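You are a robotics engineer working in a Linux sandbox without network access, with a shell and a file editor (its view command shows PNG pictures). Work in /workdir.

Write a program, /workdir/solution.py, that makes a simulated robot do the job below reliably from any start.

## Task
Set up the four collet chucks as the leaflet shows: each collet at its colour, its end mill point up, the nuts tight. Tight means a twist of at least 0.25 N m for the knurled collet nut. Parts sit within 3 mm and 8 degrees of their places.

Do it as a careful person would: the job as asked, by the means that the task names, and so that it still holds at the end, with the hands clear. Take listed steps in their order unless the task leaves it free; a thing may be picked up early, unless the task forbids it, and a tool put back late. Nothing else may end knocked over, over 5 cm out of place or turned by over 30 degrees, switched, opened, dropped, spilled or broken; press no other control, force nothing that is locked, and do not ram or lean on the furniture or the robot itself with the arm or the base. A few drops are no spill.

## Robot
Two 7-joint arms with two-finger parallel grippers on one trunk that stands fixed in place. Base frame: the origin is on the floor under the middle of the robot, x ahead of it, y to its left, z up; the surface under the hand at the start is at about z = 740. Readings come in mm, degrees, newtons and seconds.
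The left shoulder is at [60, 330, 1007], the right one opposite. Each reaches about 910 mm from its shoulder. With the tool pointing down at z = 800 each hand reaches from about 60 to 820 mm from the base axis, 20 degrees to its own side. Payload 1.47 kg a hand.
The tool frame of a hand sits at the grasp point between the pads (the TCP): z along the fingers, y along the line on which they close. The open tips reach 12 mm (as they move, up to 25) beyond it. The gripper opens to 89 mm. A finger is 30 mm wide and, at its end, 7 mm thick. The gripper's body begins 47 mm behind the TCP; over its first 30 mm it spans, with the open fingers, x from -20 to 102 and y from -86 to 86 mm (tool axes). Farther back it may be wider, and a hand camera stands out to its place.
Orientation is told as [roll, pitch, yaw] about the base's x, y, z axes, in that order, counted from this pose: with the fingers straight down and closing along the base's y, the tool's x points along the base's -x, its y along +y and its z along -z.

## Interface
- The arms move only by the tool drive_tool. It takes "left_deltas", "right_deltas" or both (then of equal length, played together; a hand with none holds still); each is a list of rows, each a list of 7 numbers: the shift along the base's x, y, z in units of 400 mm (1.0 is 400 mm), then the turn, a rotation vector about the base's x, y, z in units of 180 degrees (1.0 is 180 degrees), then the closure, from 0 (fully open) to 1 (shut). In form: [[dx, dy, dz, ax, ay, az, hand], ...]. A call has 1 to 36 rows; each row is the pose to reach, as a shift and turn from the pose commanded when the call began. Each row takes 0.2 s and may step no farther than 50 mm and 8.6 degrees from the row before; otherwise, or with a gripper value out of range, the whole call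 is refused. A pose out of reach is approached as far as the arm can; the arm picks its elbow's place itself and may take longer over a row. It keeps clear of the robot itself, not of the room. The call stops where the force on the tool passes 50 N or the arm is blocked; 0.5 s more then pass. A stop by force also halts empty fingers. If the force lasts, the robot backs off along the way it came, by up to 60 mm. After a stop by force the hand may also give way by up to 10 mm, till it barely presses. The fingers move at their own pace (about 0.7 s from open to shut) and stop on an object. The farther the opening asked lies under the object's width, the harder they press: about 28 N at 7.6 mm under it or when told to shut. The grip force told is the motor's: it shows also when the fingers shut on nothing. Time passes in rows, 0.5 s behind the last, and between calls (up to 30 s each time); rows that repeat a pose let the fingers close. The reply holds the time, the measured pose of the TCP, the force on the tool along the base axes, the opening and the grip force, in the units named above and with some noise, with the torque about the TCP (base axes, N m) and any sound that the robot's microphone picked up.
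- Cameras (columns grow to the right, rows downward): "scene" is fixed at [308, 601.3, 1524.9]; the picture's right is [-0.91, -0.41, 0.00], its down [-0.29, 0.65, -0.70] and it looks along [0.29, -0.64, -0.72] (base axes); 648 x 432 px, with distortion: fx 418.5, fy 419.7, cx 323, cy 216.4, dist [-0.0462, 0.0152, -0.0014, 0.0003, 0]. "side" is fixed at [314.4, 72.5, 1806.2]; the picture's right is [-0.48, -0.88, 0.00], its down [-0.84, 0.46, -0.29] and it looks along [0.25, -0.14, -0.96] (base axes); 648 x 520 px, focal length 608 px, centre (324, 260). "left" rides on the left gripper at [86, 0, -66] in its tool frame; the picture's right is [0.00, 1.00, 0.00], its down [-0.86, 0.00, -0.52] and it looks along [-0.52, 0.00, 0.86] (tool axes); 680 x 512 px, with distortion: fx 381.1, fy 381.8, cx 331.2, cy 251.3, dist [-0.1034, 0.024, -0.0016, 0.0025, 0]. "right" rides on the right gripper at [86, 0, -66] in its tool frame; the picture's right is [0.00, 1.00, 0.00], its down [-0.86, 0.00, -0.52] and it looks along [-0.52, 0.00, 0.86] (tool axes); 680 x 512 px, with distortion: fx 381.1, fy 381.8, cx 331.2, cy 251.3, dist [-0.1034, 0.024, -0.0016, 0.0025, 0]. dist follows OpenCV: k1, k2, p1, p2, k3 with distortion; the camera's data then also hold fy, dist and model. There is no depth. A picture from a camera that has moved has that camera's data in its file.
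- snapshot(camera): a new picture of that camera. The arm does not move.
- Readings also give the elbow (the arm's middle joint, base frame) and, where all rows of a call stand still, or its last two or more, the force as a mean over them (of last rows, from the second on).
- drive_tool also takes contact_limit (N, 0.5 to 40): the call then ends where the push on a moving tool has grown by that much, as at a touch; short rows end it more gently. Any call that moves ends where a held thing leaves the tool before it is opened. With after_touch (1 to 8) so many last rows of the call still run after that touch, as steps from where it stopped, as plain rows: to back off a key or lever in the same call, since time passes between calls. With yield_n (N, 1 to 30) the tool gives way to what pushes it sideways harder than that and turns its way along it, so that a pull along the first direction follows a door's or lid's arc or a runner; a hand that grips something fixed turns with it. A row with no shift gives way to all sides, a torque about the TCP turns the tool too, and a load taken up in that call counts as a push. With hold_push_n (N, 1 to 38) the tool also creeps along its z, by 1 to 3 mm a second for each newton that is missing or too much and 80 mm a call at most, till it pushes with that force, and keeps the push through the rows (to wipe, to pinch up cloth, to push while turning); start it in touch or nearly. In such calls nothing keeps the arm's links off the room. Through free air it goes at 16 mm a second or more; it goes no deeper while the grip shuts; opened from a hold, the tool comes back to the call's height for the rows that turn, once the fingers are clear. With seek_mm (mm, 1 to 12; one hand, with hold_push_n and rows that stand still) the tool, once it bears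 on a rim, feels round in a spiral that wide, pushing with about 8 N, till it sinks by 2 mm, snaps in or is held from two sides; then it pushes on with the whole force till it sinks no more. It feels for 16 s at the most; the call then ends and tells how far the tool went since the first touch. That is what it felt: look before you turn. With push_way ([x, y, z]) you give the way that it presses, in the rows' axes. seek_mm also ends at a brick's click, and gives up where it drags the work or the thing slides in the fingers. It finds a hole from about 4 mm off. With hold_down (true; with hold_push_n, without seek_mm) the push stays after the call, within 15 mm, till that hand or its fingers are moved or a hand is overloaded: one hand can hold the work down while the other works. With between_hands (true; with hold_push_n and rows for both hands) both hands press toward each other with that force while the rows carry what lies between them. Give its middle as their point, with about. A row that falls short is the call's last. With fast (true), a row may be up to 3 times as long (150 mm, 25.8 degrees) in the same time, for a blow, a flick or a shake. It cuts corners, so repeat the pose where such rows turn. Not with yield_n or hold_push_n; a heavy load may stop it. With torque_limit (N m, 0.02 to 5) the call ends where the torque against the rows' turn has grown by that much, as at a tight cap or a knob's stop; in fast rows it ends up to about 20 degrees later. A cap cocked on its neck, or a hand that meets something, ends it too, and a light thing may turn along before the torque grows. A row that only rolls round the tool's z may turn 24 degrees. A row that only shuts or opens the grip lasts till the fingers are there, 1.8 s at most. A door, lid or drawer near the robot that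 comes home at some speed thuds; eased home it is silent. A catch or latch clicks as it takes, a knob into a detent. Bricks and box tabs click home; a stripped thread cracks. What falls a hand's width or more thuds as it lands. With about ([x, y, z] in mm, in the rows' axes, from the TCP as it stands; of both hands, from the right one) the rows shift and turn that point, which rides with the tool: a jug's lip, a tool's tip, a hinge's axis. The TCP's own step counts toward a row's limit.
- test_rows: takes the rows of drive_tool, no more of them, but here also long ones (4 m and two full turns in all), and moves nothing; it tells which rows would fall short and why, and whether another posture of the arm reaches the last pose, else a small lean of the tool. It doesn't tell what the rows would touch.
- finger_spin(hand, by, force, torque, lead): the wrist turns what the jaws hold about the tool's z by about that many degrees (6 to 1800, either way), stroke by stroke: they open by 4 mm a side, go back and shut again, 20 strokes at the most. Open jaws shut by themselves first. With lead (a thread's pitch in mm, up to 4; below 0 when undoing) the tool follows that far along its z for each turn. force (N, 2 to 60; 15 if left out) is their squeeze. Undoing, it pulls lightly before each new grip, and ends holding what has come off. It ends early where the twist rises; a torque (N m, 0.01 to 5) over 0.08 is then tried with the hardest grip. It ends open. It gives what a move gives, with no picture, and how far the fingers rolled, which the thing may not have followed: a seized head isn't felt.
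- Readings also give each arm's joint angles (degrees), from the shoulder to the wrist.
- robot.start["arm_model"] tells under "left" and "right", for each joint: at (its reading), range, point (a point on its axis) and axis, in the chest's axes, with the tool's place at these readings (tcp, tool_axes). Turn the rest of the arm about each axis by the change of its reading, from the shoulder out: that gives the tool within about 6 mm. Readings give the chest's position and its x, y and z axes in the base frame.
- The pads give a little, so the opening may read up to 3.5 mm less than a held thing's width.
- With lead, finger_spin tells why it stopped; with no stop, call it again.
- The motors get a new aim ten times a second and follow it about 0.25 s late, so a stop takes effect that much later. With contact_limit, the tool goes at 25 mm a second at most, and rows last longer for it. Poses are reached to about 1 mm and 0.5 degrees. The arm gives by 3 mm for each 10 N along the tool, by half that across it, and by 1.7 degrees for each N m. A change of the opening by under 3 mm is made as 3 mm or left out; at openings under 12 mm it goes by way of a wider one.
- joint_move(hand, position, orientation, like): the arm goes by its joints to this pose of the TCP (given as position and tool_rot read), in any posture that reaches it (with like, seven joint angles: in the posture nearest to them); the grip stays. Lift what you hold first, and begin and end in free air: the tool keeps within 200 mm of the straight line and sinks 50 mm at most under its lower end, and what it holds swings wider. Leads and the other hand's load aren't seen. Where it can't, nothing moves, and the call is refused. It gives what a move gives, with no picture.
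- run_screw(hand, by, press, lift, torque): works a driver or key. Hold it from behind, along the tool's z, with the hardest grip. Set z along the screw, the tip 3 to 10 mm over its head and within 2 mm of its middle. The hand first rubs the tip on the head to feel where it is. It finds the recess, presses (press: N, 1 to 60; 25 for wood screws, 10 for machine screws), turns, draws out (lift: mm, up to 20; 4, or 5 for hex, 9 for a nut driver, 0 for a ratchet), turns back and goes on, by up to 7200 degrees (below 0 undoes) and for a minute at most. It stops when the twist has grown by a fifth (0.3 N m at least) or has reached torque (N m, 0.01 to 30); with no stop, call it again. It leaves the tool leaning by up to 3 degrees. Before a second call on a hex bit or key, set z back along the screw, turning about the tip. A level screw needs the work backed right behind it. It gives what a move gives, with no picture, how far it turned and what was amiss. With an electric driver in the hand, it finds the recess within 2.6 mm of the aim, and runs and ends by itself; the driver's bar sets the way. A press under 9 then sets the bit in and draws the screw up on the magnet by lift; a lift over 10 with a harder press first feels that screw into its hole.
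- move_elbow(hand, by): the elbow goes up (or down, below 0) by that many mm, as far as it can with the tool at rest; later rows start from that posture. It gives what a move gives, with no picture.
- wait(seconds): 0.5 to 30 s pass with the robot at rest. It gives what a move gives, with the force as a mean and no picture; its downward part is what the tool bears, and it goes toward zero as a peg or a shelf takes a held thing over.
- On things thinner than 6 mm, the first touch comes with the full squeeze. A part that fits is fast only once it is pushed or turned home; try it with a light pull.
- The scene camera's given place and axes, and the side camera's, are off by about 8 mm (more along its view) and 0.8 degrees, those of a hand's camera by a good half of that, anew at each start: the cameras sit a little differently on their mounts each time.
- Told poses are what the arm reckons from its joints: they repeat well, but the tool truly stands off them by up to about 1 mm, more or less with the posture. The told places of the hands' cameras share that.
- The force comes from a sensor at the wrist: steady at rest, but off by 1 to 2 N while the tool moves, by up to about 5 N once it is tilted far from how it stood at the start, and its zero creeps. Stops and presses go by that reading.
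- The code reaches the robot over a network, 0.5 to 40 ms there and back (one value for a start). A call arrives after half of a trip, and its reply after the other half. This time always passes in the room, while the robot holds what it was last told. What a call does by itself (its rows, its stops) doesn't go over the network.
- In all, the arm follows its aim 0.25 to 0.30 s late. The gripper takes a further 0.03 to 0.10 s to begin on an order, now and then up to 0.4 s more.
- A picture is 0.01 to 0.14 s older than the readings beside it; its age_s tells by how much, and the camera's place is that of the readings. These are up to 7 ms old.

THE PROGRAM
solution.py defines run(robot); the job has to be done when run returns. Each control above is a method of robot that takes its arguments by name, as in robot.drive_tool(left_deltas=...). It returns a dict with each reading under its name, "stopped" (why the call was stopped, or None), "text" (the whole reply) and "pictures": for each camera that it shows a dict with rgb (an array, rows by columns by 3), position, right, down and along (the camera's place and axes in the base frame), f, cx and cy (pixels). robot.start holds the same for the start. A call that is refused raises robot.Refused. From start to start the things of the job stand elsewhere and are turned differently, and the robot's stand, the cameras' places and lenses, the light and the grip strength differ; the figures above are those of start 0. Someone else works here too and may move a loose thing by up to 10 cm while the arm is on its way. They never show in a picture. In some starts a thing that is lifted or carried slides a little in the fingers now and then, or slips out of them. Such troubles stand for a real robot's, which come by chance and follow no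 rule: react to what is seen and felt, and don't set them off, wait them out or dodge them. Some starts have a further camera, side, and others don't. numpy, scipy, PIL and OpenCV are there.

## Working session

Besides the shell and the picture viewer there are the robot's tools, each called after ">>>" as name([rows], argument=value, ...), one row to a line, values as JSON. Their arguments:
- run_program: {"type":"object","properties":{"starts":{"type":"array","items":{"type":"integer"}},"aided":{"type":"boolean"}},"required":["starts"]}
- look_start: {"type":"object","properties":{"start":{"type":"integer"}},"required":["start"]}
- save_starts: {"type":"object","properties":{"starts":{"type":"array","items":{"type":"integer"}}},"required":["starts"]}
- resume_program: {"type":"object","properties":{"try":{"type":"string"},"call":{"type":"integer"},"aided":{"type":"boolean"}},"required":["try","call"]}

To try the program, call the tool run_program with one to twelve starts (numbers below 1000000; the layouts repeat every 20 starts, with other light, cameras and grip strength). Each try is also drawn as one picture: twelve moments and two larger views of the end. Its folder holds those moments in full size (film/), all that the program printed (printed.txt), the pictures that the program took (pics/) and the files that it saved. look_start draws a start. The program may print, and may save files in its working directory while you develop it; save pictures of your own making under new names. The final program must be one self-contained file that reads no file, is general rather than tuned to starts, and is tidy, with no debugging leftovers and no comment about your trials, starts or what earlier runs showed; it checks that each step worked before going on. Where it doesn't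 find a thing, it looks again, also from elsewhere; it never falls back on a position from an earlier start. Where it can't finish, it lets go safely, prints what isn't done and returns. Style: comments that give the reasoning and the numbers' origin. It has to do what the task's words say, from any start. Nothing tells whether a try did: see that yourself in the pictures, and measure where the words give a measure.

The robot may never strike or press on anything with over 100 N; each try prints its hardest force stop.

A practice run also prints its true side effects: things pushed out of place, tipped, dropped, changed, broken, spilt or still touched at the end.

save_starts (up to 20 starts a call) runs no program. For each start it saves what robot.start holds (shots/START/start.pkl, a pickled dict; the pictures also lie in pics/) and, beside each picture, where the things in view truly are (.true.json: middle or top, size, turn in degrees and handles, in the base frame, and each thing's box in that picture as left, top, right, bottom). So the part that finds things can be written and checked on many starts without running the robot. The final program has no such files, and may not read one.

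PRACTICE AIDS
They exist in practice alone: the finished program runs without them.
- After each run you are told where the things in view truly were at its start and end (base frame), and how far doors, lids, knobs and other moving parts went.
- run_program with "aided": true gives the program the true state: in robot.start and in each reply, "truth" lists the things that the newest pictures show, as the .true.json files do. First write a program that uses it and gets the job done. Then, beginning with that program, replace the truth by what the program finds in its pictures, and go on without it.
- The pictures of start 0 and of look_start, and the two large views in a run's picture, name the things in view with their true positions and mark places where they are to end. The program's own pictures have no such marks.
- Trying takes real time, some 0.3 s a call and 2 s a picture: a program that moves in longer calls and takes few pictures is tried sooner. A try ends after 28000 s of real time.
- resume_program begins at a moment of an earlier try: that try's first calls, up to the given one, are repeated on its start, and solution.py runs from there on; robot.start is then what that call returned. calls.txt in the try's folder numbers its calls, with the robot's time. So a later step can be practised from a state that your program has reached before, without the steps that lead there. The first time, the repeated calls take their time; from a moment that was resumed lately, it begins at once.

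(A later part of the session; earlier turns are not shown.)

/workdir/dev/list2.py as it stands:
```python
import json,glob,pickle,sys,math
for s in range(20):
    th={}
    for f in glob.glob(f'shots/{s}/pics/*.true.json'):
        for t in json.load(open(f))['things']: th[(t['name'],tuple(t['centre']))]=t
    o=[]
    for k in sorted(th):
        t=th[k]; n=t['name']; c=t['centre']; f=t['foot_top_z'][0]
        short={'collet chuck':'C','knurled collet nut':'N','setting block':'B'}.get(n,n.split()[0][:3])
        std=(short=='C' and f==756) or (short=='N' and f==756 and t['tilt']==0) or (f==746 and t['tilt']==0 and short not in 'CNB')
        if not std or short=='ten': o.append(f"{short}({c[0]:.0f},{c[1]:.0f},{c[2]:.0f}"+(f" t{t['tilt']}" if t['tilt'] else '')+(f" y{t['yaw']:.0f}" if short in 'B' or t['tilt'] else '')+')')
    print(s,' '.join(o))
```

```bash
cd /workdir && cat src/c_view.py src/d_things.py
```

```text
# ---------------------------------------------------------------- pictures

# Colours as (log R/G, log B/G) with their spread; these ratios hardly change with the light.
TINTS = {"red": (0.82, -0.09, 0.22), "yellow": (0.17, -1.0, 0.22), "green": (-0.55, -0.42, 0.15),
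         "blue": (-0.37, 0.47, 0.22), "gold": (0.2, -0.7, 0.22), "wood": (0.26, -0.25, 0.12),
         "mat": (-0.24, -0.1, 0.12), "grey": (0.01, -0.02, 0.12)}


def ramp(x, low, high):
    return np.clip((x - low) / (high - low), 0, 1)


def box_corners(low, high):
    return np.array([[x, y, z] for x in (low[0], high[0]) for y in (low[1], high[1]) for z in (low[2], high[2])], float)


class View:
    """A hand camera's picture without distortion, and where it was taken from."""

    BORDER = 36  # the corners move out this far when the distortion is taken away

    def __init__(self, picture, mount, own):
        """mount: the camera's shared correction (shift, turn). own: convex hulls of the hand and its load."""
        self.mount = mount
        self.told_place = np.array(picture["position"], float)
        self.told_axes = Rotation.from_matrix(np.array([picture[k] for k in ("right", "down", "along")], float).T).as_matrix()
        lens = np.array([[picture["f"], 0, picture["cx"]], [0, picture.get("fy", picture["f"]), picture["cy"]], [0, 0, 1]], float)
        self.lens = lens.copy()
        self.lens[:2, 2] += self.BORDER
        height, width = picture["rgb"].shape[:2]
        size = (width + 2 * self.BORDER, height + 2 * self.BORDER)
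        u, v = cv2.initUndistortRectifyMap(lens, np.array(picture.get("dist", [0.0] * 5), float), None, self.lens, size, cv2.CV_32FC1)
        rgb = cv2.remap(np.asarray(picture["rgb"], np.uint8), u, v, cv2.INTER_CUBIC, borderMode=cv2.BORDER_REPLICATE)
        # Logarithms make an edge on a black nut count as much as one on a bright face; 12 counts damp the grain.
        logs = np.log(cv2.GaussianBlur(rgb.astype(np.float32), (0, 0), 0.7) + 12)
        self.logs = np.round((logs - 2.4) * 79).astype(np.uint8)
        self.free = np.uint8(255) * ((u > 2) & (u < width - 3) & (v > 2) & (v < height - 3))
        for hull in own:
            front = hull[(hull - self.pose()[0]) @ self.pose()[1][:, 2] > 5]
            if len(front) > 2:
                cv2.fillConvexPoly(self.free, cv2.convexHull(np.round(self.project(front)).astype(np.int32)), 0)
        self.free = cv2.erode(self.free, np.ones((7, 7), np.uint8))
        self.cover, self.maps = 255 - self.free, {}

    def pose(self, mount=None):
        mount = self.mount if mount is None else mount
        return self.told_place + self.told_axes @ mount[:3], self.told_axes @ turn(mount[3:])

    def project(self, points, mount=None):
        place, axes = self.pose(mount)
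        lens = self.lens @ axes.T
        image = points.reshape(-1, 3) @ lens.T.astype(points.dtype) - (lens @ place).astype(points.dtype)
        return (image[:, :2] / np.maximum(image[:, 2:], 1e-3)).reshape(*points.shape[:-1], 2)

    @staticmethod
    def pick(image, pixels):
        """The image's values at (column, row) pairs; 0 outside."""
        pixels = np.clip(pixels, -9, 9999).astype(np.float32)
        values = cv2.remap(image, pixels.reshape(-1, pixels.shape[-2], 2), None, cv2.INTER_LINEAR)
        return values.reshape(pixels.shape[:-1] + image.shape[2:]).astype(np.float32)

    def hide_behind(self, fixtures):
        """Note for each pixel the height under which a fixture's top hides things (in mm over 700)."""
        self.cover = 255 - self.free
        for fixture in fixtures:
            corners = fixture.corners()
            if np.all((corners - self.pose()[0]) @ self.pose()[1][:, 2] > 20):
                face = cv2.fillConvexPoly(np.zeros_like(self.free), np.round(self.project(corners)).astype(np.int32), round(fixture.top - 701))
                self.cover = np.maximum(self.cover, face)

    def shows(self, points, pixels=None):
        pixels = self.project(points) if pixels is None else pixels
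        return self.pick(255 - self.cover, pixels) > np.maximum(955 - points[..., 2], 1)

    def likeness(self, colour):
        """Map (0 to 255) of how much each pixel looks like a colour, or like "dark" or "bright" metal."""
        if colour not in self.maps:
            logs = self.logs.astype(np.float32) / 79
            red, blue = logs[..., 0] - logs[..., 1], logs[..., 2] - logs[..., 1]
            r, b, spread = TINTS.get(colour, TINTS["grey"])
            value = np.exp(-0.5 * np.square((np.square(red - r) + np.square(blue - b)) / spread ** 2 / 2))
            if colour not in TINTS:
                # The green mat is the yardstick for brightness.
                mat = (self.likeness("mat") > 128) & (self.free > 0)
                light = logs[..., 1] - (np.median(logs[..., 1][mat]) if mat.sum() > 5000 else 2.45)
                value = ramp(-light, 0.2, 0.7) * np.maximum(value, ramp(-light, 1.0, 1.3)) if colour == "dark" \
                    else ramp(light, -0.15, 0.3) * value
            self.maps[colour] = np.uint8(255 * value)
        return self.maps[colour]

    def edge_field(self, blur):
        """Edge directions as doubled angles (cos, sin), from -127 to 127: plain texture averages out."""
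        if blur not in self.maps:
            logs = self.logs.astype(np.float32) / 79
            gx, gy = cv2.Scharr(logs, -1, 1, 0) / 32, cv2.Scharr(logs, -1, 0, 1) / 32
            xx, yy, xy = (cv2.GaussianBlur(cv2.transform(g, np.full((1, 3), 1 / 3)), (0, 0), 0.7) for g in (gx * gx, gy * gy, gx * gy))
            field = np.dstack([xx - yy, 2 * xy]) / (xx + yy + 0.04 ** 2)[..., None]  # slopes under 4 % a pixel are faint
            self.maps[blur] = np.uint8(128.5 + 127 * cv2.GaussianBlur(field, (0, 0), blur))
        return self.maps[blur]

    def find_edges(self, pixels, along, reach):
        """For pixels on a model's edges: the nearest clear edge across each, within reach (pixels).
        Gives the edge's pixel, the direction across it and a weight (0 where there is none)."""
        across = along @ np.array([[0.0, 1.0], [-1.0, 0.0]])
        steps = np.arange(-reach - 1.5, reach + 1.51, 0.5)
        line = pixels[:, None] + steps[:, None] * across[:, None]
        profile = sum(self.pick(self.logs, line + k * along[:, None]) for k in (-1.2, 0, 1.2)) / (3 * 79)
        slope = np.sqrt(np.mean(np.square(profile[:, 3:] - profile[:, :-3]), axis=2)) / 1.5
        steps = steps[:-3] + 0.75
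        peaks = (slope[:, 1:-1] >= slope[:, :-2]) & (slope[:, 1:-1] > slope[:, 2:])
        merit = peaks * np.sqrt(slope[:, 1:-1]) * np.exp(-0.5 * (steps[1:-1] / reach) ** 2)
        rows, best = np.arange(len(pixels)), merit.argmax(1) + 1
        before, top, after = (slope[rows, best + k] for k in (-1, 0, 1))
        offset = steps[best] + np.clip(0.25 * (before - after) / np.minimum(before - 2 * top + after, -1e-9), -0.5, 0.5)
        found = pixels + offset[:, None] * across
        weight = ramp(top, 0.015, 0.06) * (merit.max(1) > 0) * (self.pick(self.free, found) > 250)
        return found, across, weight


def fit_edges(views, values, edges, reaches, stiffness):
    """Move a model onto the edges in the pictures.
    edges(values, view) gives a function of the values and the camera's mount: the seen points and their tangents.
    stiffness holds each value to where it began (pixels a unit). Also gives the share of points that met an edge."""
    start, values = np.array(values, float), np.array(values, float)
    stiffness = np.broadcast_to(stiffness, start.shape) ** 2
    for reach in reaches:
        rows, gaps, weights = [], [], []
        for view in views:
            model = edges(values, view)
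            points, tangents, mount = model(values)
            pixels = view.project(points, mount)
            seen = view.shows(points, pixels)
            if np.sum(seen) < 4:
                continue
            along = unit(view.project(points + 0.1 * tangents, mount) - pixels + 1e-9)
            found, across, weight = view.find_edges(pixels[seen], along[seen], reach)

            def gap(changed):
                moved, _, mount = model(changed)
                return np.sum((view.project(moved[seen], mount) - found) * across, axis=1)

            gaps.append(gap(values))
            rows.append(np.array([(gap(values + 0.01 * step) - gaps[-1]) / 0.01 for step in np.eye(len(values))]).T)
            weights.append(weight)
        if not rows:
            return values, 0.0
        rows, gaps, weights = np.vstack(rows), np.concatenate(gaps), np.concatenate(weights)
        change = np.zeros(len(values))
        for _ in range(4):
            trust = weights / (1 + ((gaps + rows @ change) / (0.4 * reach)) ** 2)
            change = -np.linalg.solve(rows.T @ (trust[:, None] * rows) + np.diag(stiffness),
                                      rows.T @ (trust * gaps) + stiffness * (values - start))
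        values += change
    return values, float(np.mean(weights * (np.abs(gaps + rows @ change) < 1.2)))

# ---------------------------------------------------------------- block, tray and rack

TABLE = 740.0
COLOURS = ("red", "yellow", "green", "blue")   # along the block, which labels them 6, 8, 10 and 12 mm
SOCKETS = (-105.0, -35.0, 35.0, 105.0)
# Half length, half width and height of the top face, all measured in calibrated pictures.
FIXTURES = {"block": (140.0, 35.0, 802.0), "tray": (132.5, 94.0, 756.0), "rack": (85.0, 79.0, 804.0)}
BLOCK_PLATE = (152.0, 55.0, 748.0)
AREA = np.array([[200.0, -720.0], [960.0, 720.0]])   # what the two arms can see of the bench


def area_grid(cell):
    x, y = np.meshgrid(*(np.arange(*AREA[:, k], cell) for k in (0, 1)), indexing="ij")
    return np.dstack([x, y, np.zeros_like(x)])


def stroke(a, b, step=5.0):
    """Points and tangents on a straight edge in the plane z = 0, clear of its corners."""
    a, b = np.array([*a, 0.0]), np.array([*b, 0.0])
    n = max(1, round(np.linalg.norm(b - a) / step))
    return np.c_[a + np.outer((np.arange(n) + 0.5) / n, b - a), np.tile(unit(b - a), (n, 1))]


class Fixture:
    def __init__(self, name, pose):
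        self.name, self.pose = name, np.array(pose, float)   # x, y and the yaw of its length
        self.length, self.width, self.top = FIXTURES[name]
        a, b = self.length, self.width
        corners = [(-a, -b), (a, -b), (a, b), (-a, b), (-a, -b)]
        edges = [stroke(*pair) for pair in zip(corners, corners[1:])]
        if name == "block":
            for x in SOCKETS:   # the colour tabs are 48 by 8 mm
                edges += [stroke((x - 24, -27), (x + 24, -27))]
                edges += [stroke((x + end, -28.5), (x + end, -33.5), 1.7) for end in (-24, 24)]
        self.edges = np.vstack(edges)

    def place(self, local, pose=None):
        """Base coordinates of points given from the middle of the top face."""
        x, y, yaw = self.pose if pose is None else pose
        return np.asarray(local, float) @ turn(UP * yaw).T + [x, y, self.top]

    def local(self, points):
        return (points - self.place([0, 0, 0])) @ turn(UP * self.pose[2])

    def socket(self, index):
        return self.place([SOCKETS[index], 0, 0])

    def corners(self):
        return self.place([[x * self.length, y * self.width, 0] for x, y in ((-1, -1), (1, -1), (1, 1), (-1, 1))])

    def fit(self, views, reaches):
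        """Move the pose onto the edges in the views; gives the share of the edges that was found."""
        def edges(_, view):
            return lambda pose: (self.place(self.edges[:, :3], pose), self.edges[:, 3:] @ turn(UP * pose[2]).T, view.mount)

        self.pose, share = fit_edges(views, self.pose, edges, reaches, 0.1)
        return share

    def calibrate(self, views):
        """Fit the pose together with the mount of the one camera that took the views.
        The mount may be 10 mm off, enough to mistake one edge for the next, so the fit begins from several guesses."""
        def edges(*_):
            return lambda v: (self.place(self.edges[:, :3], v[:3]), self.edges[:, 3:] @ turn(UP * v[2]).T, v[3:])

        stiffness = [0.1] * 6 + [2.0] * 3
        guesses = np.r_[self.pose, views[0].mount] + np.random.default_rng(0).normal(size=(20, 9)) * [3, 3, 1, 3, 3, 6, 0, 0, 0]
        guesses[0] = np.r_[self.pose, views[0].mount]
        values = max((fit_edges(views, guess, edges, (10, 7, 5, 3), stiffness) for guess in guesses), key=lambda fit: fit[1])[0]
        values, share = fit_edges(views, values, edges, (3, 2, 1.5), stiffness)
        self.pose, views[0].mount[:] = values[:3], values[3:]
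        return share


def find_fixture(name, views):
    """Slide the top face's pattern of colours over the bench at every turn. None if it fits nowhere."""
    a, b, top = FIXTURES[name]
    if name == "block":
        spots = [(colour, x + dx, -31, 1 / 12) for colour, x in zip(COLOURS, SOCKETS) for dx in (-16, 0, 16)]
    else:
        rim = [(x, y) for x in np.linspace(-1, 1, 6) for y in np.linspace(-1, 1, 6) if max(abs(x), abs(y)) == 1]
        spots = [("wood", x * (a - 9), y * (b - 9), 1 / 20) for x, y in rim]
        spots += [("wood", x * (a + 12), y * (b + 12), -1 / 20) for x, y in rim]
    cell = 4.0
    grid = area_grid(cell) + UP * top
    totals, count = {colour: 0.0 for colour, *_ in spots}, 1e-3
    for view in views:
        pixels = view.project(grid)
        seen = view.pick(view.free, pixels) / 255
        count = count + seen
        for colour in totals:
            totals[colour] = totals[colour] + seen * view.pick(view.likeness(colour), pixels) / 255
    pad = 50
    layers = {colour: np.pad(cv2.GaussianBlur(total / np.maximum(count, 1), (0, 0), 1.0), pad) for colour, total in totals.items()}
    best = (-1.0, None)
    for yaw in range(0, 360 if name == "block" else 180, 2):
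        score = np.zeros(grid.shape[:2], np.float32)
        for colour, x, y, weight in spots:
            i, j = pad + np.round((turn(UP * yaw) @ [x, y, 0])[:2] / cell).astype(int)
            score += weight * layers[colour][i:i + score.shape[0], j:j + score.shape[1]]
        at = np.unravel_index(score.argmax(), score.shape)
        best = max(best, (float(score[at]), (*grid[at][:2], yaw)))
    return Fixture(name, best[1]) if best[0] > 0.2 else None
```

```bash
cd /workdir && cat src/e_parts.py src/f_bench.py
```

```text
# ---------------------------------------------------------------- the parts

def frames_about(axis, toward):
    """Rows: the direction across each axis that is nearest to toward, the other one across, and the axis."""
    first = unit(toward - np.sum(toward * axis, axis=-1, keepdims=True) * axis + 1e-7 * np.array([1, 2, 3]))
    return np.stack([first, np.cross(axis, first), axis], axis=-2)


def ring(height, radius, turns):
    return np.stack(np.broadcast_arrays(radius * np.cos(turns), radius * np.sin(turns), height), axis=-1).reshape(-1, 3)


class Shape:
    """A turned part. Its outline runs round the cut through one wall as (height over the foot, radius, mark);
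    a mark names the colour of the face that follows, with "|" in front where the corner shows as a circle."""

    ANGLE_STEP, EDGE_POINTS, FACE_POINTS = 6, 80, 20

    def __init__(self, kind, outline, markers):
        self.kind, self.markers = kind, markers   # markers: (colour, height, radius) of patches that give the part away
        self.outline = np.array([corner[:2] for corner in outline], float)
        self.length, self.radius = self.outline.max(0)
        self.outside = self.outline[:self.outline[:, 0].argmax() + 1]
        self.marks = [corner[2] for corner in outline]
        self.colours = sorted({mark.strip("|") for mark in self.marks} - {""})
        # The cut as a raster of quarter millimetres, a little lean so that no face hides itself, and 2 mm stout.
        cut = cv2.fillPoly(np.zeros((round(4 * self.length) + 25, round(4 * self.radius) + 13), np.uint8),
                           [np.round(4 * self.outline[:, ::-1] + [0, 12]).astype(np.int32)], 1)
        self.lean, self.stout = cv2.erode(cut, np.ones((3, 3), np.uint8)), cv2.dilate(cut, np.ones((17, 17), np.uint8))
        aspects = [self.aspect(math.radians(angle)) for angle in range(0, 181, self.ANGLE_STEP)]
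        self.edges, self.faces, self.face_weights = (np.array(column, np.float32) for column in zip(*aspects))

    def radius_at(self, heights):
        return np.interp(heights, *self.outside.T)

    def aspect(self, angle):
        """What shows from this angle off the axis: points with tangents on the edges,
        and for each colour points on its faces, followed by as many just beside the part."""
        eye = np.array([math.sin(angle) + 1e-6, 0, math.cos(angle)])

        def clear(points, solid, start):
            way = points[:, None, :3] + np.arange(start, self.length + 20)[:, None] * eye
            cell = np.round(4 * np.dstack([way[..., 2] + 3, np.hypot(way[..., 0], way[..., 1])])).astype(int)
            cell = np.clip(cell, 0, np.array(solid.shape) - 1)
            return points[~solid[cell[..., 0], cell[..., 1]].any(axis=1)]

        def spread(points, count, sizes=None):
            if not len(points):
                return np.zeros((count, 3))
            total = np.cumsum(np.ones(len(points)) if sizes is None else sizes)
            return points[np.searchsorted(total, (np.arange(count) + 0.5) / count * total[-1])]

        edges, faces, beside = [], {c: [] for c in self.colours}, {c: [] for c in self.colours}
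        slopes = unit(np.roll(self.outline, -1, axis=0) - self.outline)
        for k, (a, mark) in enumerate(zip(self.outline, self.marks)):
            b, (rise, widening) = self.outline[(k + 1) % len(self.marks)], slopes[k]

            def facing(turns, slope=slopes[k]):
                return slope[0] * np.cos(turns) * eye[0] - slope[1] * eye[2]

            turns = np.linspace(0, 2 * np.pi, round(2 * np.pi * a[1]), endpoint=False)
            if not mark.startswith("|"):   # a soft corner shows only where it is the part's contour
                turns = turns[(facing(turns) > 0) != (facing(turns, slopes[k - 1]) > 0)]
            edges.append(np.c_[ring(*a, turns), -np.sin(turns), np.cos(turns), 0 * turns])
            heights, radii = np.linspace(a, b, round(np.linalg.norm(b - a)) + 2)[1:-1].T
            grazing = widening * eye[2] / (rise * eye[0]) if rise > 0 else 2
            if abs(grazing) < 1:   # the two lines along which the eye grazes a cone
                for side in np.array([-1, 1]) * math.acos(grazing):
                    tangent = [widening * math.cos(side), widening * math.sin(side), rise]
                    edges.append(np.c_[ring(heights, radii, side), np.tile(tangent, (len(radii), 1))])
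            if mark.strip("|"):
                turns = np.linspace(0, 2 * np.pi, 23, endpoint=False)
                faces[mark.strip("|")].append(ring(heights[:, None], radii[:, None], turns[facing(turns) > 0.35]))
                around = np.linspace(min(a[0], b[0]) - 3, max(a[0], b[0]) + 3, 5)[:, None]
                beside[mark.strip("|")].append(ring(around, self.radius_at(around) + 4, turns))
        edges = clear(np.vstack(edges), self.lean, 1.0)
        faces = [clear(np.vstack(faces[c]), self.lean, 1.0) for c in self.colours]
        beside = [clear(np.vstack(beside[c]), self.stout, -self.length - 20) for c in self.colours]
        return (spread(edges, self.EDGE_POINTS, np.linalg.norm(np.cross(edges[:, 3:], eye), axis=1)),
                [np.vstack([spread(on, self.FACE_POINTS), spread(off, self.FACE_POINTS)]) for on, off in zip(faces, beside)],
                [min(1, len(on) / 30) for on in faces])

    def facing(self, view, feet, axes):
        """For parts at these poses: which aspect the view has of each, and that aspect's frame."""
        toward = unit(view.pose()[0] - feet - axes * self.length / 2)
        angle = np.degrees(np.arccos(np.clip(np.sum(toward * axes, axis=-1), -1, 1)))
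        return np.round(angle / self.ANGLE_STEP).astype(int), frames_about(axes, toward)

    def rate(self, views, feet, axes, blur):
        """How well each pose explains the pictures: the agreement of the edges and that of the colours, up to 1 each."""
        edge_sum = edge_count = colour_sum = colour_count = 0.0
        signs = np.repeat(np.float32([1, -1]), self.FACE_POINTS)
        for view in views:
            aspect, frames = self.facing(view, feet, axes)
            frames, origins, edges = frames.astype(np.float32), feet[:, None].astype(np.float32), self.edges[aspect]
            points = origins + edges[..., :3] @ frames
            pixels = view.project(points)
            du, dv = np.moveaxis(view.project(points + 0.5 * edges[..., 3:] @ frames) - pixels, -1, 0)
            field = (view.pick(view.edge_field(blur), pixels) - 128) / 127
            agreement = (field[..., 0] * (dv * dv - du * du) - 2 * field[..., 1] * du * dv) / (du * du + dv * dv + 1e-9)
            seen = view.shows(points, pixels)
            edge_sum, edge_count = edge_sum + np.mean(agreement * seen, axis=1), edge_count + np.mean(seen, axis=1)
            for k, colour in enumerate(self.colours):
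                points = origins + self.faces[aspect, k] @ frames
                pixels = view.project(points)
                seen, weight = view.shows(points, pixels), self.face_weights[aspect, k]
                if colour == "steel":   # bright while it lies and mirrors the ceiling; upright it mirrors the bench
                    colour, weight = "bright", weight * (1 - axes[:, 2] ** 2)
                colour_sum = colour_sum + weight * ((view.pick(view.likeness(colour), pixels) * seen) @ signs) / (255 * self.FACE_POINTS)
                colour_count = colour_count + weight * np.mean(seen, axis=1)
        # Half a view of nothing is counted in, so that little evidence can't make a high mark.
        return edge_sum / (edge_count + 0.5), colour_sum / (colour_count + 0.5)

    def rest_height(self, axes):
        """Height of the middle over a level surface that the part touches."""
        upward = axes[..., 2:]
        return np.max((self.length / 2 - self.outside[:, 0]) * upward + self.outside[:, 1] * np.sqrt(np.maximum(1 - upward ** 2, 0)), axis=-1)


def make_shapes():
    """Sizes in mm, measured in calibrated pictures of the parts."""
    shapes = {
        "chuck": Shape("chuck", [(0, 4, ""), (0, 8, "|steel"), (48, 15.9, ""), (48, 23, "|dark"), (53.3, 23, "|"), (57, 19.5, ""),
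                                 (60.5, 23, "|dark"), (65.7, 23, "|dark"), (65.7, 16, "|steel"), (88, 16, "|"), (103, 16, ""),
                                 (104, 15.4, "|"), (104, 13.2, "|"), (72, 8, ""), (72, 4, "")], [("dark", 57, 16)]),
        "nut": Shape("nut", [(0, 16.3, "|dark"), (0, 19.6, "|"), (1.5, 21, "dark"), (15, 21, "dark"), (22, 16.8, "|dark"), (22, 8.6, "|"),
                             (18, 8.6, "|"), (18, 16.3, "dark")], [("dark", 11, 16)])}
    for colour, bore, length, flutes, coat in zip(COLOURS, (6, 8, 10, 12), (57, 63, 72, 83), (13, 19, 22, 26), ("dark", "gold", "dark", "bright")):
        r = bore / 2
        shapes[f"{colour} collet"] = Shape(
            "collet", [(0, r, "|bright"), (0, 8.8, "|steel"), (24.5, 12.5, ""), (26.6, 12.2, "|" + colour), (31, 12.7, colour),
                       (34, 11.3, "|" + colour), (34, r, "|")], [(colour, 31, 9), ("bright", 0, 7)])
        shapes[f"{colour} mill"] = Shape(
            "mill", [(0, 0, ""), (0, r, "|steel"), (length - flutes, r, "|" + coat), (length, r, "|" + coat), (length, 0, "")],
            [(coat, length - flutes / 2, r)])
    return shapes


class Part:
    def __init__(self, name, shape, foot, axis):
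        self.name, self.shape, self.foot, self.axis = name, shape, np.array(foot, float), unit(axis)
        self.score = 0.0

    def at(self, height):
        return self.foot + height * self.axis

    def middle(self):
        return self.at(self.shape.length / 2)

    def surface(self):
        """Points all over the outside, about 3 mm apart."""
        shape = self.shape
        heights = np.linspace(0.01, shape.length - 0.01, round(shape.length / 3) + 1)[:, None]
        turns = np.linspace(0, 2 * np.pi, round(2 * shape.radius) + 2, endpoint=False)
        return self.foot + ring(heights, shape.radius_at(heights), turns) @ frames_about(self.axis, UP)

    def depth_of(self, points):
        """How far inside the part's outer surface each point lies (below 0 outside)."""
        heights = (points - self.foot) @ self.axis
        radii = np.linalg.norm(points - self.foot - heights[..., None] * self.axis, axis=-1)
        return np.minimum(self.shape.radius_at(heights) - radii, np.minimum(heights, self.shape.length - heights))

    def overlaps(self, other):
        return max(np.mean(self.depth_of(other.surface()) > 1), np.mean(other.depth_of(self.surface()) > 1)) > 0.08 \
            or np.linalg.norm(self.middle() - other.middle()) < 5

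    def fit(self, views, reaches, stiffness=(0.3, 0.3, 0.3, 0.05, 0.05)):
        """Move the part onto the edges in the views: its middle along x, y and z, and two tilts."""
        shape, middle, axis = self.shape, self.middle(), self.axis
        across = frames_about(axis, UP)[:2]

        def pose(values):
            tilted = turn(values[3:] @ across) @ axis
            return middle + values[:3] - tilted * shape.length / 2, tilted

        def edges(values, view):
            aspect, frame = shape.facing(view, *pose(values))
            local = shape.edges[aspect]

            def model(changed):
                foot, tilted = pose(changed)
                moved = frames_about(tilted, frame[0])
                return foot + local[:, :3] @ moved, local[:, 3:] @ moved, view.mount
            return model

        self.foot, self.axis = pose(fit_edges(views, np.zeros(5), edges, reaches, stiffness)[0])


def best_views(views, point, count=5):
    """The nearest views that show a point and its surroundings."""
    around = point + 20 * np.array([[0, 0, 0], [1, 0, 0], [-1, 0, 0], [0, 1, 0], [0, -1, 0]])
    ranked = [(np.linalg.norm(view.pose()[0] - point) / share, k) for k, view in enumerate(views)
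              for share in [view.shows(around).mean()] if share > 0.5]
    return [views[k] for _, k in sorted(ranked)[:count]]


def marker_spots(views, colour, radius, low, high):
    """Places between two corners where the views agree on a patch of this colour and size, the clearest first."""
    cell = 3.0
    size = tuple(int(n) for n in (high - low)[::-1] / cell)
    heights = np.arange(TABLE + 3, 905, 6.0)
    layers = []
    for z in heights:
        total, seen = np.zeros(size[::-1], np.float32), np.zeros(size[::-1], np.float32)
        for view in views:
            place, axes = view.pose()
            plane = view.lens @ axes.T @ np.c_[[0, cell, 0], [cell, 0, 0], np.r_[low, z] - place]
            shown = cv2.warpPerspective(view.cover, plane, size, flags=cv2.WARP_INVERSE_MAP, borderValue=255) < z - 700
            total += shown * cv2.warpPerspective(view.likeness(colour), plane, size, flags=cv2.WARP_INVERSE_MAP | cv2.INTER_LINEAR)
            seen += shown
        mean = total / (255 * (seen + 0.7))
        inner, outer = (cv2.GaussianBlur(mean, (0, 0), k * radius / cell) for k in (0.65, 1.6))
        layers.append((inner - 0.9 * outer) * (seen > 1))
    volume = np.array(layers)
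    span = 2 * round(max(radius, 6) / cell) + 1
    peaks = np.argwhere((volume == ndimage.maximum_filter(volume, (5, span, span))) & (volume > 0.04))
    return [np.array([*(low + cell * peak[1:]), heights[peak[0]]]) for peak in peaks[np.argsort(-volume[tuple(peaks.T)])]]

# ---------------------------------------------------------------- the bench and all that is on it

# How deep an upright part sits in a fixture's holes.
HOLE_DEPTH = {("tray", "collet"): 10, ("tray", "mill"): 10, ("rack", "chuck"): 48, ("block", "chuck"): 48}


class Bench:
    CELL = 4.0

    def __init__(self):
        self.shapes = make_shapes()
        self.fixtures, self.parts = {}, []
        self.grid = area_grid(self.CELL)
        self.low, self.high = AREA.copy()
        self.mat = np.zeros(self.grid.shape[:2], bool)
        self.leaflet = np.zeros(self.grid.shape[:2], np.float32)

    def cell(self, points):
        index = np.round((points[..., :2] - AREA[0]) / self.CELL).astype(int)
        return tuple(np.clip(index[..., k], 0, self.mat.shape[k] - 1) for k in (0, 1))

    def measure(self, views):
        """The bench reaches as far as its green mat. The leaflet is the large pale patch on it."""
        plane = self.grid + UP * TABLE
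        mat, pale = np.zeros((2, *self.mat.shape))
        for view in views:
            pixels = view.project(plane)
            seen = view.shows(plane, pixels)
            mat = np.maximum(mat, seen * view.pick(view.likeness("mat"), pixels))
            pale = np.maximum(pale, seen * view.pick(view.likeness("bright"), pixels))
        self.mat = mat > 150
        wide = ndimage.binary_opening(self.mat, np.ones((9, 9)))
        if wide.sum() < 10000:
            raise Trouble("the bench isn't in view")
        inside = self.grid[np.ix_(wide.sum(axis=1) > 40, wide.sum(axis=0) > 15)][..., :2]
        self.low, self.high = inside[0, 0], inside[-1, -1]
        on_bench = np.all((self.grid[..., :2] > self.low) & (self.grid[..., :2] < self.high), axis=-1)
        paper = ndimage.binary_opening(ndimage.binary_closing((pale > 100) & ~self.mat & on_bench, np.ones((5, 5))), np.ones((9, 25)))
        # It leans back from its lower edge by 20 degrees or more, and is about 300 mm high.
        behind = np.cumsum(np.maximum.accumulate(ndimage.binary_dilation(paper, np.ones((1, 9))), axis=0), axis=0)
        self.leaflet = np.minimum(behind * self.CELL / math.tan(math.radians(20)), 320).astype(np.float32)

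    def support(self, points, kind=None, upright=False):
        """Height of what lies under each point; an upright part may stand deeper, in a hole."""
        level = np.full(points.shape[:-1], TABLE)
        for name, fixture in self.fixtures.items():
            local = np.abs(fixture.local(points))
            over = (local[..., 0] < fixture.length) & (local[..., 1] < fixture.width)
            if name == "block":
                level[(local[..., 0] < BLOCK_PLATE[0]) & (local[..., 1] < BLOCK_PLATE[1])] = BLOCK_PLATE[2]
            if name == "rack":   # open underneath
                over &= points[..., 2] > fixture.top - 25
            level = np.where(over, fixture.top - HOLE_DEPTH.get((name, kind), 0) * upright, level)
        return level

    def rate(self, shape, views, feet, axes, blur=1.0):
        """A mark for each pose, about 0.5 to 1 for a true one: sunk into something it loses much, afloat a little."""
        edge, colour = shape.rate(views, feet, axes, blur)
        middles, upright = feet + axes * shape.length / 2, np.abs(axes[:, 2]) > 0.96
        under = middles[:, 2] - shape.rest_height(axes)
        gap = under - self.support(middles, shape.kind, upright)
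        afloat = np.minimum(np.abs(gap), np.abs(under - self.support(middles)))
        return edge + 0.4 * colour - 0.02 * np.maximum(-gap - 3, 0) - 0.005 * np.clip(afloat - 3, 0, 30)

    def judge(self, part, views):
        part.score = float(self.rate(part.shape, views, part.foot[None], part.axis[None])[0])
        return part.score

    def climb(self, name, views, points, axes, height, rounds):
        """From guesses (the place of the point at this height on the axis, and the axis) to the likeliest pose.
        The guesses climb side by side, and the weaker ones drop out round by round."""
        shape, rng = self.shapes[name], np.random.default_rng(0)
        lever = max(height, shape.length - height, 25)
        for tries, shift, tilt, blur, keep in rounds:
            noise = rng.normal(size=(len(axes), tries, 7))
            noise[:, 0] = 0
            new_axes = unit(axes[:, None] + noise[..., :3] * tilt / lever)
            new_points = points[:, None] + shift * (noise[..., 3:6] + noise[..., 6:] * axes[:, None] * lever / 35)
            score = self.rate(shape, views, (new_points - height * new_axes).reshape(-1, 3), new_axes.reshape(-1, 3), blur).reshape(-1, tries)
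            kept = np.argsort(-score.max(axis=1))[:keep]
            axes, points = (array[kept, score.argmax(axis=1)[kept]] for array in (new_axes, new_points))
        parts = [Part(name, shape, point - height * axis, axis) for point, axis in zip(points, axes)]
        for part in parts:
            part.fit(views, (3, 2, 1.5))
        return max(parts, key=lambda part: self.judge(part, views))

    def search(self, name, views, spot, height):
        """Try every attitude at a spot: all round a sphere, and more densely lying, standing and upside down."""
        z = np.linspace(-0.99, 0.99, 70)
        axes = np.vstack([ring(z, np.sqrt(1 - z * z), 2.4 * np.arange(70)), ring(0, 1, np.radians(np.arange(0, 360, 9))), [UP] * 10, [-UP] * 6])
        return self.climb(name, views, np.tile(spot, (len(axes), 1)), axes, height,
                          ((10, 4, 0, 3.0, 36), (20, 3, 3, 3.0, 16), (32, 1.8, 1.8, 1.0, 8), (40, 1, 1, 1.0, 3)))

    def candidates(self, name, views, count, near=None, reach=None, skip=()):
        """Possible poses of a part, from the clearest few marker patches that don't belong to a part in skip."""
        low, high = self.low, self.high
        if near is not None:
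            low, high = np.maximum(low, near[:2] - reach), np.minimum(high, near[:2] + reach)
        found = []
        for colour, height, radius in self.shapes[name].markers:
            left = count
            for spot in marker_spots(views, colour, radius, low, high):
                good = best_views(views, spot)
                if len(good) < 2 or self.leaflet[self.cell(spot)] > 20 or spot[2] < self.support(spot) + 2 \
                        or any(part.depth_of(spot) > -2 for part in skip):
                    continue
                part = self.search(name, good, spot, height)
                part.rank = count - left
                found.append(part)
                left -= 1
                if not left:
                    break
        return sorted(found, key=lambda part: -part.score)
```

```bash
cd /workdir && cat dev/v1.py dev/ex17.py dev/ex18.py dev/ex19.py dev/dbg.py dev/mk.sh dev/mm.py; python dev/list2.py | head -80
```

```text
import sys,pickle,glob,time,os
for f in ('a_head','b_arm','c_view','d_things','e_parts','f_bench'):
    if os.path.exists(f'/workdir/src/{f}.py'): exec(compile(open(f'/workdir/src/{f}.py').read(),f,'exec'))
np.set_printoptions(precision=2,suppress=True,linewidth=200)
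def load(f,mount=None):
    p=pickle.load(open(f,'rb'))
    v=View(p,np.zeros(6) if mount is None else mount,[box_corners(*b)@p['tR'].T+p['tp'] for b in hand_boxes(p['w'])])
    v.name=f.split('/')[-1][:-4]; v.tp,v.tR,v.w,v.truth=p['tp'],p['tR'],p['w'],p['truth']
    return v
def rgb(v,g=0.75): return (255*(np.clip(np.exp(v.logs/79+2.4)-12,0,255)/255)**g).astype(np.uint8)[:,:,::-1].copy()
def sheet(ims,nc,out='dev/v.png'):
    H=max(i.shape[0] for i in ims); W=max(i.shape[1] for i in ims); nr=-(-len(ims)//nc); M=np.zeros((H*nr,W*nc,3),np.uint8)
    for k,i in enumerate(ims):
        if i.ndim==2: i=np.dstack([i]*3)
        M[k//nc*H:k//nc*H+i.shape[0],k%nc*W:k%nc*W+i.shape[1]]=i
    cv2.imwrite(out,M)
NAMES={'collet chuck':'chuck','knurled collet nut':'nut','six millimetre end mill':'red mill','eight millimetre end mill':'yellow mill','ten millimetre end mill':'green mill','twelve millimetre end mill':'blue mill'}
def nm(t): return NAMES.get(t['name'],t['name'])
def scene(d,tags):
    M=pickle.load(open('dev/cal.pk','rb'))[d]; fx=[Fixture(n,M[n]) for n in('block','tray','rack')]
    V=[load(f,M[f.split('/')[-1].split('_')[0]]) for f in sorted(glob.glob(f'{d}/*_[{tags}][0-9]*.pkl'))]
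    for v in V: v.hide_behind(fx)
    return V,fx
def crop(v,p,size=190,draw=True):
    c=p.middle(); dist=np.linalg.norm(v.pose()[0]-c); r=(p.shape.length/2+14)*381/dist*(1.2 if p.shape.kind=='nut' else 1); u=v.project(c); k=size/2/r
    im=cv2.warpAffine(rgb(v),np.array([[k,0,size/2-u[0]*k],[0,k,size/2-u[1]*k]]),(size,size),flags=cv2.INTER_CUBIC)
    if draw:
        a,f=p.shape.facing(v,p.foot,p.axis); P=p.foot+p.shape.edges[a][:,:3]@f
        for q in (v.project(P[v.shows(P)])-u)*k+size/2: cv2.circle(im,(int(round(q[0])),int(round(q[1]))),1,(0,255,255),-1)
    return im
def label(im,t,y=12): cv2.putText(im,t,(2,y),0,0.4,(0,0,0),3); cv2.putText(im,t,(2,y),0,0.4,(255,255,255),1); return im
exec(open('dev/v1.py').read())
cv2.setNumThreads(1)
M=pickle.load(open('dev/cal.pk','rb')); B=Bench(); part=int(sys.argv[1]); out=[]
jobs=[(d,tags,tf) for d in M for tags,tf in(('s','truth.pk'),('t','truth2.pk')) if os.path.exists(f'{d}/{tf}')]
for d,tags,tf in jobs[part::2]:
    V,fx=scene(d,tags); B.fixtures={f.name:f for f in fx}; B.measure(V); th=pickle.load(open(f'{d}/{tf}','rb')); t0=time.time(); C=[]
    for name,sh in B.shapes.items():
        C+=[(p.name,p.foot,p.axis,p.score,p.rank) for p in B.candidates(name,V,{'chuck':16,'nut':12,'collet':3,'mill':10}[sh.kind])]
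    print(d,tags,B.low,B.high,round(time.time()-t0),flush=True); out.append((d,tags,th,C))
pickle.dump(out,open(f'dev/cand{part}.pk','wb'))
exec(open('dev/v1.py').read())
import collections
S=make_shapes(); T=collections.defaultdict(list); F=collections.defaultdict(list); show=[]
for d,tags,th,C in pickle.load(open('dev/cand0.pk','rb'))+pickle.load(open('dev/cand1.pk','rb')):
    P=[]
    for n,f,a,s,r in C: p=Part(n,S[n],f,a); p.score=s; p.rank=r; P.append(p)
    P.sort(key=lambda p:-p.score); keep=[]
    for p in P:
        if not any(np.linalg.norm(p.middle()-q.middle())<70 and p.overlaps(q) for q in keep): keep.append(p)
    used=set()
    for t in th:
        n=nm(t)
        if n not in S or t['centre'][2]<735: continue
        ok=lambda p:p.name==n and np.linalg.norm(p.middle()-t['centre'])<5 and abs(math.degrees(math.acos(p.axis[2]))-t['tilt'])<15
        m=[p for p in keep if ok(p)]; key=(n if 'mill' in n else S[n].kind,'up' if t['tilt']<40 else 'down' if t['tilt']>140 else 'lie')
        if m: T[key].append((m[0].score,min(p.rank for p in P if ok(p)))); used.add(id(m[0]))
        else:
            near=[p for p in keep if np.linalg.norm(p.middle()-t['centre'])<30][:1]; m=[p for p in P if ok(p)]
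            print('MISS',d[-8:],tags,n,t['centre'],t['tilt'],'cand',m and round(m[0].score,2),[(p.name,round(p.score,2),(p.middle()-t['centre']).round(),round(math.degrees(math.acos(p.axis[2])))) for p in near])
    nn=sum(nm(t)=='nut' for t in th)
    for p in keep:
        if id(p) in used: continue
        if p.name=='nut' and nn<4 and p.score>.7: nn+=1; continue
        F[p.name if 'mill' in p.name else p.shape.kind].append(p.score); show.append((p.score,d,tags,p))
for k in sorted(T): a=np.array(T[k]); print(k,len(a),np.sort(a[:,0])[:4],np.median(a[:,0]).round(2),'ranks',np.sort(a[:,1])[-4:])
for k in sorted(F): print('false',k,np.sort(F[k])[::-1][:10])
show.sort(key=lambda s:-s[0]); ims=[]; cache={}
for s,d,tags,p in sorted(show[:40],key=lambda s:s[1:3]):
    if (d,tags) not in cache: cache={(d,tags):scene(d,tags)[0]}
    W=best_views(cache[d,tags],p.middle())
    if W: ims.append(label(label(crop(W[0],p),f'{p.name} {s:.2f} {d[-2:]}{tags}'),f'{p.middle().round()} {math.degrees(math.acos(p.axis[2])):.0f}',184))
sheet(ims,8)
# marker recall with backdrop masks; all other true parts known
exec(open('dev/v1.py').read())
import collections
M=pickle.load(open('dev/cal.pk','rb')); B=Bench(); inst=pickle.load(open('dev/inst.pk','rb'))
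def like(v,c):
    if c=='foreign':
        if c not in v.maps: v.maps[c]=255-np.maximum(v.likeness('mat'),v.likeness('wood'))
        return v.maps[c]
    return v.likeness(c)
def backdrop(v,parts):
    place,axes=v.pose(); plane=v.lens@axes.T@np.c_[[0,4,0],[4,0,0],np.r_[AREA[0],TABLE]-place]
    ok=np.all((B.grid[...,:2]>B.low+6)&(B.grid[...,:2]<B.high-6),axis=-1)&(B.leaflet==0)
    m=cv2.warpPerspective(np.uint8(ok)*255,plane,v.free.shape[::-1],flags=cv2.INTER_NEAREST)
    b=B.fixtures['block']
    for h in [b.place(box_corners((-141,-36,-60),(141,36,2))),b.place(box_corners((-154,-57,-62),(154,57,-53)))]+[p.surface() for p in parts]:
        if np.all((h-place)@axes[:,2]>20): cv2.fillConvexPoly(m,cv2.convexHull(np.round(v.project(h)).astype(np.int32)),0)
    return np.maximum(v.cover,255-m)
def volume(views,covers,colour,low,high):
    cell=3.0; size=tuple(int(n) for n in (high-low)[::-1]/cell); heights=np.arange(TABLE+3,870,6.0); out=[]
    for z in heights:
        T=np.zeros(size[::-1],np.float32); S=T.copy()
        for view,cover in zip(views,covers):
            place,axes=view.pose(); plane=view.lens@axes.T@np.c_[[0,cell,0],[cell,0,0],np.r_[low,z]-place]
            shown=cv2.warpPerspective(cover,plane,size,flags=cv2.WARP_INVERSE_MAP,borderValue=255)<z-700
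            T+=shown*cv2.warpPerspective(like(view,colour),plane,size,flags=cv2.WARP_INVERSE_MAP|cv2.INTER_LINEAR); S+=shown
        out.append((T/255/(S+.7),S))
    return heights,out
def spots(heights,out,radius,low,mode):
    L=[]
    for x,S in out:
        if mode[1]=='d':
            a,b=(cv2.GaussianBlur(x,(0,0),k*radius/3) for k in(.65,1.6)); r=a-.9*b
        else:
            s=.7*radius/3; a=cv2.GaussianBlur(x,(0,0),s); xx,yy,xy=(cv2.Sobel(a,-1,i,j)/4 for i,j in((2,0),(0,2),(1,1)))
            r=np.sqrt(np.maximum(xx*yy-xy*xy,0))*(xx<0)*max(s,.9)**2
        L.append(r*(S>0))
    vol=np.array(L); span=2*round(max(radius,6)/3)+1
    pk=np.argwhere((vol==ndimage.maximum_filter(vol,(5,span,span)))&(vol>.01)); pk=pk[np.argsort(-vol[tuple(pk.T)])]
    P=np.c_[low+3*pk[:,1:],heights[pk[:,0]]]
    return P[(B.leaflet[B.cell(P+[10,0,0])]==0)&(P[:,2]>B.support(P)+1)]
R=collections.defaultdict(list); cv2.setNumThreads(1)
for d in list(M)[int(sys.argv[1])::2]:
  for tags,tg in(('s','so'),('t','tc')):
    I=[i for i in inst if i[0]==d and i[1]==tg]
    if not I: continue
    V,fx=scene(d,tags); B.fixtures={f.name:f for f in fx}; B.measure(V); low=np.array([270,B.low[1]]); high=np.array([820,B.high[1]])
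    P=[Part(i[2],B.shapes[i[2]],i[3],i[4]) for i in I]
    for p,i in zip(P,I):
        sh=p.shape; tilt=i[5]; att='up' if tilt<40 else 'down' if tilt>140 else 'lie'
        if len(best_views(V,p.middle()))<2 or (att=='up' and abs(p.foot[2]-{'chuck':756,'nut':756}.get(sh.kind,746))<3) or (sh.kind=='collet' and att=='up'): continue
        W=[v for v in V]; C=[backdrop(v,[q for q in P if q is not p]) for v in W]; vols={}
        for col,h,r in sh.markers+{'chuck':[('grey',64,20),('foreign',64,20),('bright',78,12)],'mill':[('bright',3,sh.radius),('foreign',sh.markers[0][1],sh.radius)],'collet':[('foreign',17,11)],'nut':[('foreign',11,16)]}.get(sh.kind,[]):
            if h==3 and att=='up': continue
            if col not in vols: vols[col]=volume(W,C,col,low,high)
            for mode in('md','mh'):
                S=spots(*vols[col],r,low,mode); k=np.nonzero(np.linalg.norm((S-p.at(h))*[1,1,.4],axis=1)<(13 if sh.kind in('chuck','nut') else 9))[0]
                R[(p.name if sh.kind=='mill' else sh.kind,att,col if col not in COLOURS else 'c',float(h),mode)].append(k[0] if len(k) else 99)
pickle.dump(R,open(f'dev/r{sys.argv[1]}.pk','wb'))

import pickle,time
np.set_printoptions(precision=2,suppress=True,linewidth=200)
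def snap(A,name,cam=None):
    r=A.robot.snapshot(camera=cam or A.side)
    pic=dict(r['pictures'][cam or A.side]); pic.update(tp=A.p,tR=A.R,w=A.width,truth=r.get('truth'),side=A.side,q=A.q)
    pickle.dump(pic,open(name+'.pkl','wb')); cv2.imwrite(name+'.png',pic['rgb'][:,:,::-1])
    return pic
def st(A,tag=''):
    print(tag,A.side,'t',A.reply['clock'],'p',A.p,'d',A.p-A.aim_p,'q',np.round(A.q).astype(int),'w',A.width,'F',A.force,'M',A.moment,A.reply['stopped'] or '')
def aim(target,dist,yaw,lean):
    R=tool_axes(yaw,lean); along=R@np.array([-.516,0,.856])
    return np.array(target,float)-along*dist-R@np.array([86.,0,-66]),R
def park(A):
    sg=1 if A.side=='left' else -1
    p=np.array([400,sg*300,1050.]); R=tool_axes(90 if A.q[6]*sg<0 else -90)
    A.joint_move(p,R,A.posture(p,R)); st(A,'park')
def best_yaw(A,p,yaws,lean=0):
    c=[(abs(q[6]),y) for y in yaws for q in [A.posture(np.array(p,float),tool_axes(y,lean))] if q is not None]
    return min(c)[1]
def go(A,p,R,h=960,opening=None):
    p=np.array(p,float)
    if A.aim_p[2]<h-1: A.move(at_height(A.aim_p,h),step=30)
    top=at_height(p,max(h,p[2])); A.joint_move(top,R,A.posture(top,R))
    A.move(top,R); A.move(p,R,opening,step=30)
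def grip(A,w):
    A.drive([(A.aim_p,A.aim_R)],w); A.drive([(A.aim_p,A.aim_R)]*2,w); st(A,'grip')
def down(A,z,lim=5,step=5):
    s=A.drive(A.line(at_height(A.aim_p,z),step=step),contact_limit=lim); st(A,'down'); return s
def truth(A,name,near,cam='scene'):
    t=A.robot.snapshot(camera=cam)['truth']
    for x in t:
        if name in x['name'] and np.linalg.norm(np.array(x['centre'][:2])-near[:2])<30: print('  truth',x['name'],x['centre'],x['yaw'],x['tilt'],x['foot_top_z'])
def fix_start(robot,n):
    if 'arm_model' not in robot.start or 'left_position' not in robot.start:
        print('resumed; keys',list(robot.start)[:30])
        s=pickle.load(open(f'/workdir/shots/{n}/start.pkl','rb')); r=robot.wait(seconds=0.5)
        robot.start.update(r); robot.start['arm_model']=s['arm_model']
#!/bin/bash
cd /workdir; cat src/a_head.py src/b_arm.py dev/dbg.py "$@" > solution.py; python3 -m py_compile solution.py
import cv2,numpy as np,sys
# usage: mm.py out ncols scale [rot] files...
out=sys.argv[1]; nc=int(sys.argv[2]); sc=float(sys.argv[3]); fs=sys.argv[4:]
rot=False
if fs[0]=='rot': rot=True; fs=fs[1:]
ims=[]
for f in fs:
    im=cv2.imread(f)
    if rot: im=im[::-1,::-1].copy()
    im=cv2.resize(im,None,fx=sc,fy=sc,interpolation=cv2.INTER_CUBIC if sc>1 else cv2.INTER_AREA)
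    cv2.putText(im,f.split('/')[-1][:-4],(3,14),0,0.5,(0,255,255),1); ims.append(im)
H=max(i.shape[0] for i in ims); W=max(i.shape[1] for i in ims)
nr=-(-len(ims)//nc); M=np.zeros((H*nr,W*nc,3),np.uint8)
for k,i in enumerate(ims): M[k//nc*H:k//nc*H+i.shape[0],k%nc*W:k%nc*W+i.shape[1]]=i
cv2.imwrite(out,M)
0 C(465,300,792) N(473,-320,759 t26 y59) B(551,27,774 y-52) ten(647,-382,782) yel(718,-431,757)
1 C(511,335,792) N(503,-231,751) B(577,85,774 y-62) ten(705,-325,782) yel(629,-408,757)
2 C(473,210,792) N(491,-407,751) B(593,-4,774 y-12) ten(697,-482,782) yel(746,-557,757)
3 C(512,304,792) N(523,-294,751) B(609,77,774 y-27) ten(706,-325,782) yel(666,-453,757)
4 C(476,355,792) N(480,-186,751 t180 y-69) B(564,112,774 y-137) ten(697,-332,782) yel(736,-435,757)
5 C(479,141,792) N(494,-408,751) B(567,-40,774 y-16) ten(697,-482,782) yel(688,-575,757)
6 C(555,347,792) N(546,-262,751) B(645,131,774 y-29) ten(747,-332,782) yel(646,-415,757)
7 C(499,258,792) N(527,-367,760 t31 y-65) B(601,29,774 y-140) ten(697,-432,782) yel(761,-504,757)
8 C(488,355,792) B(558,158,774 y18) ten(697,-322,782)
9 C(485,351,792) B(604,92,774 y-154) ten(697,-332,782) yel(721,-431,757)
10 C(654,155,792) N(437,-399,751) B(561,6,774 y15) ten(647,-432,782) yel(665,-506,757)
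11 C(477,236,792) N(509,-365,751) B(601,-143,774 y3) ten(697,-482,782) yel(777,-396,757)
12 C(506,315,763 t90 y-75) B(586,91,774 y10) ten(697,-332,782) yel(771,-371,757)
13 C(443,331,792) gre(583,-132,757) B(511,-25,774 y6) ten(647,-382,782) yel(641,-443,757)
14 N(518,-302,760 t30 y74) B(597,43,774 y-78) ten(686,-381,782) yel(725,-451,757)
15 C(506,288,792) N(498,-285,751) B(668,117,774 y88) ten(697,-332,782) yel(613,-423,757)
16 C(361,219,763 t90 y84) N(453,-393,751) B(508,36,774 y-171) ten(647,-432,782) yel(720,-456,757)
17 N(456,-378,751) B(514,4,774 y48) ten(647,-432,782)
18 C(709,39,763 t90 y-172) gre(658,-224,757) N(490,-392,751) B(569,-74,774 y-6) ten(695,-471,782)
19 C(496,307,792) N(509,-340,751) B(606,-3,774 y-4) ten(692,-379,782) yel(680,-456,757)
```

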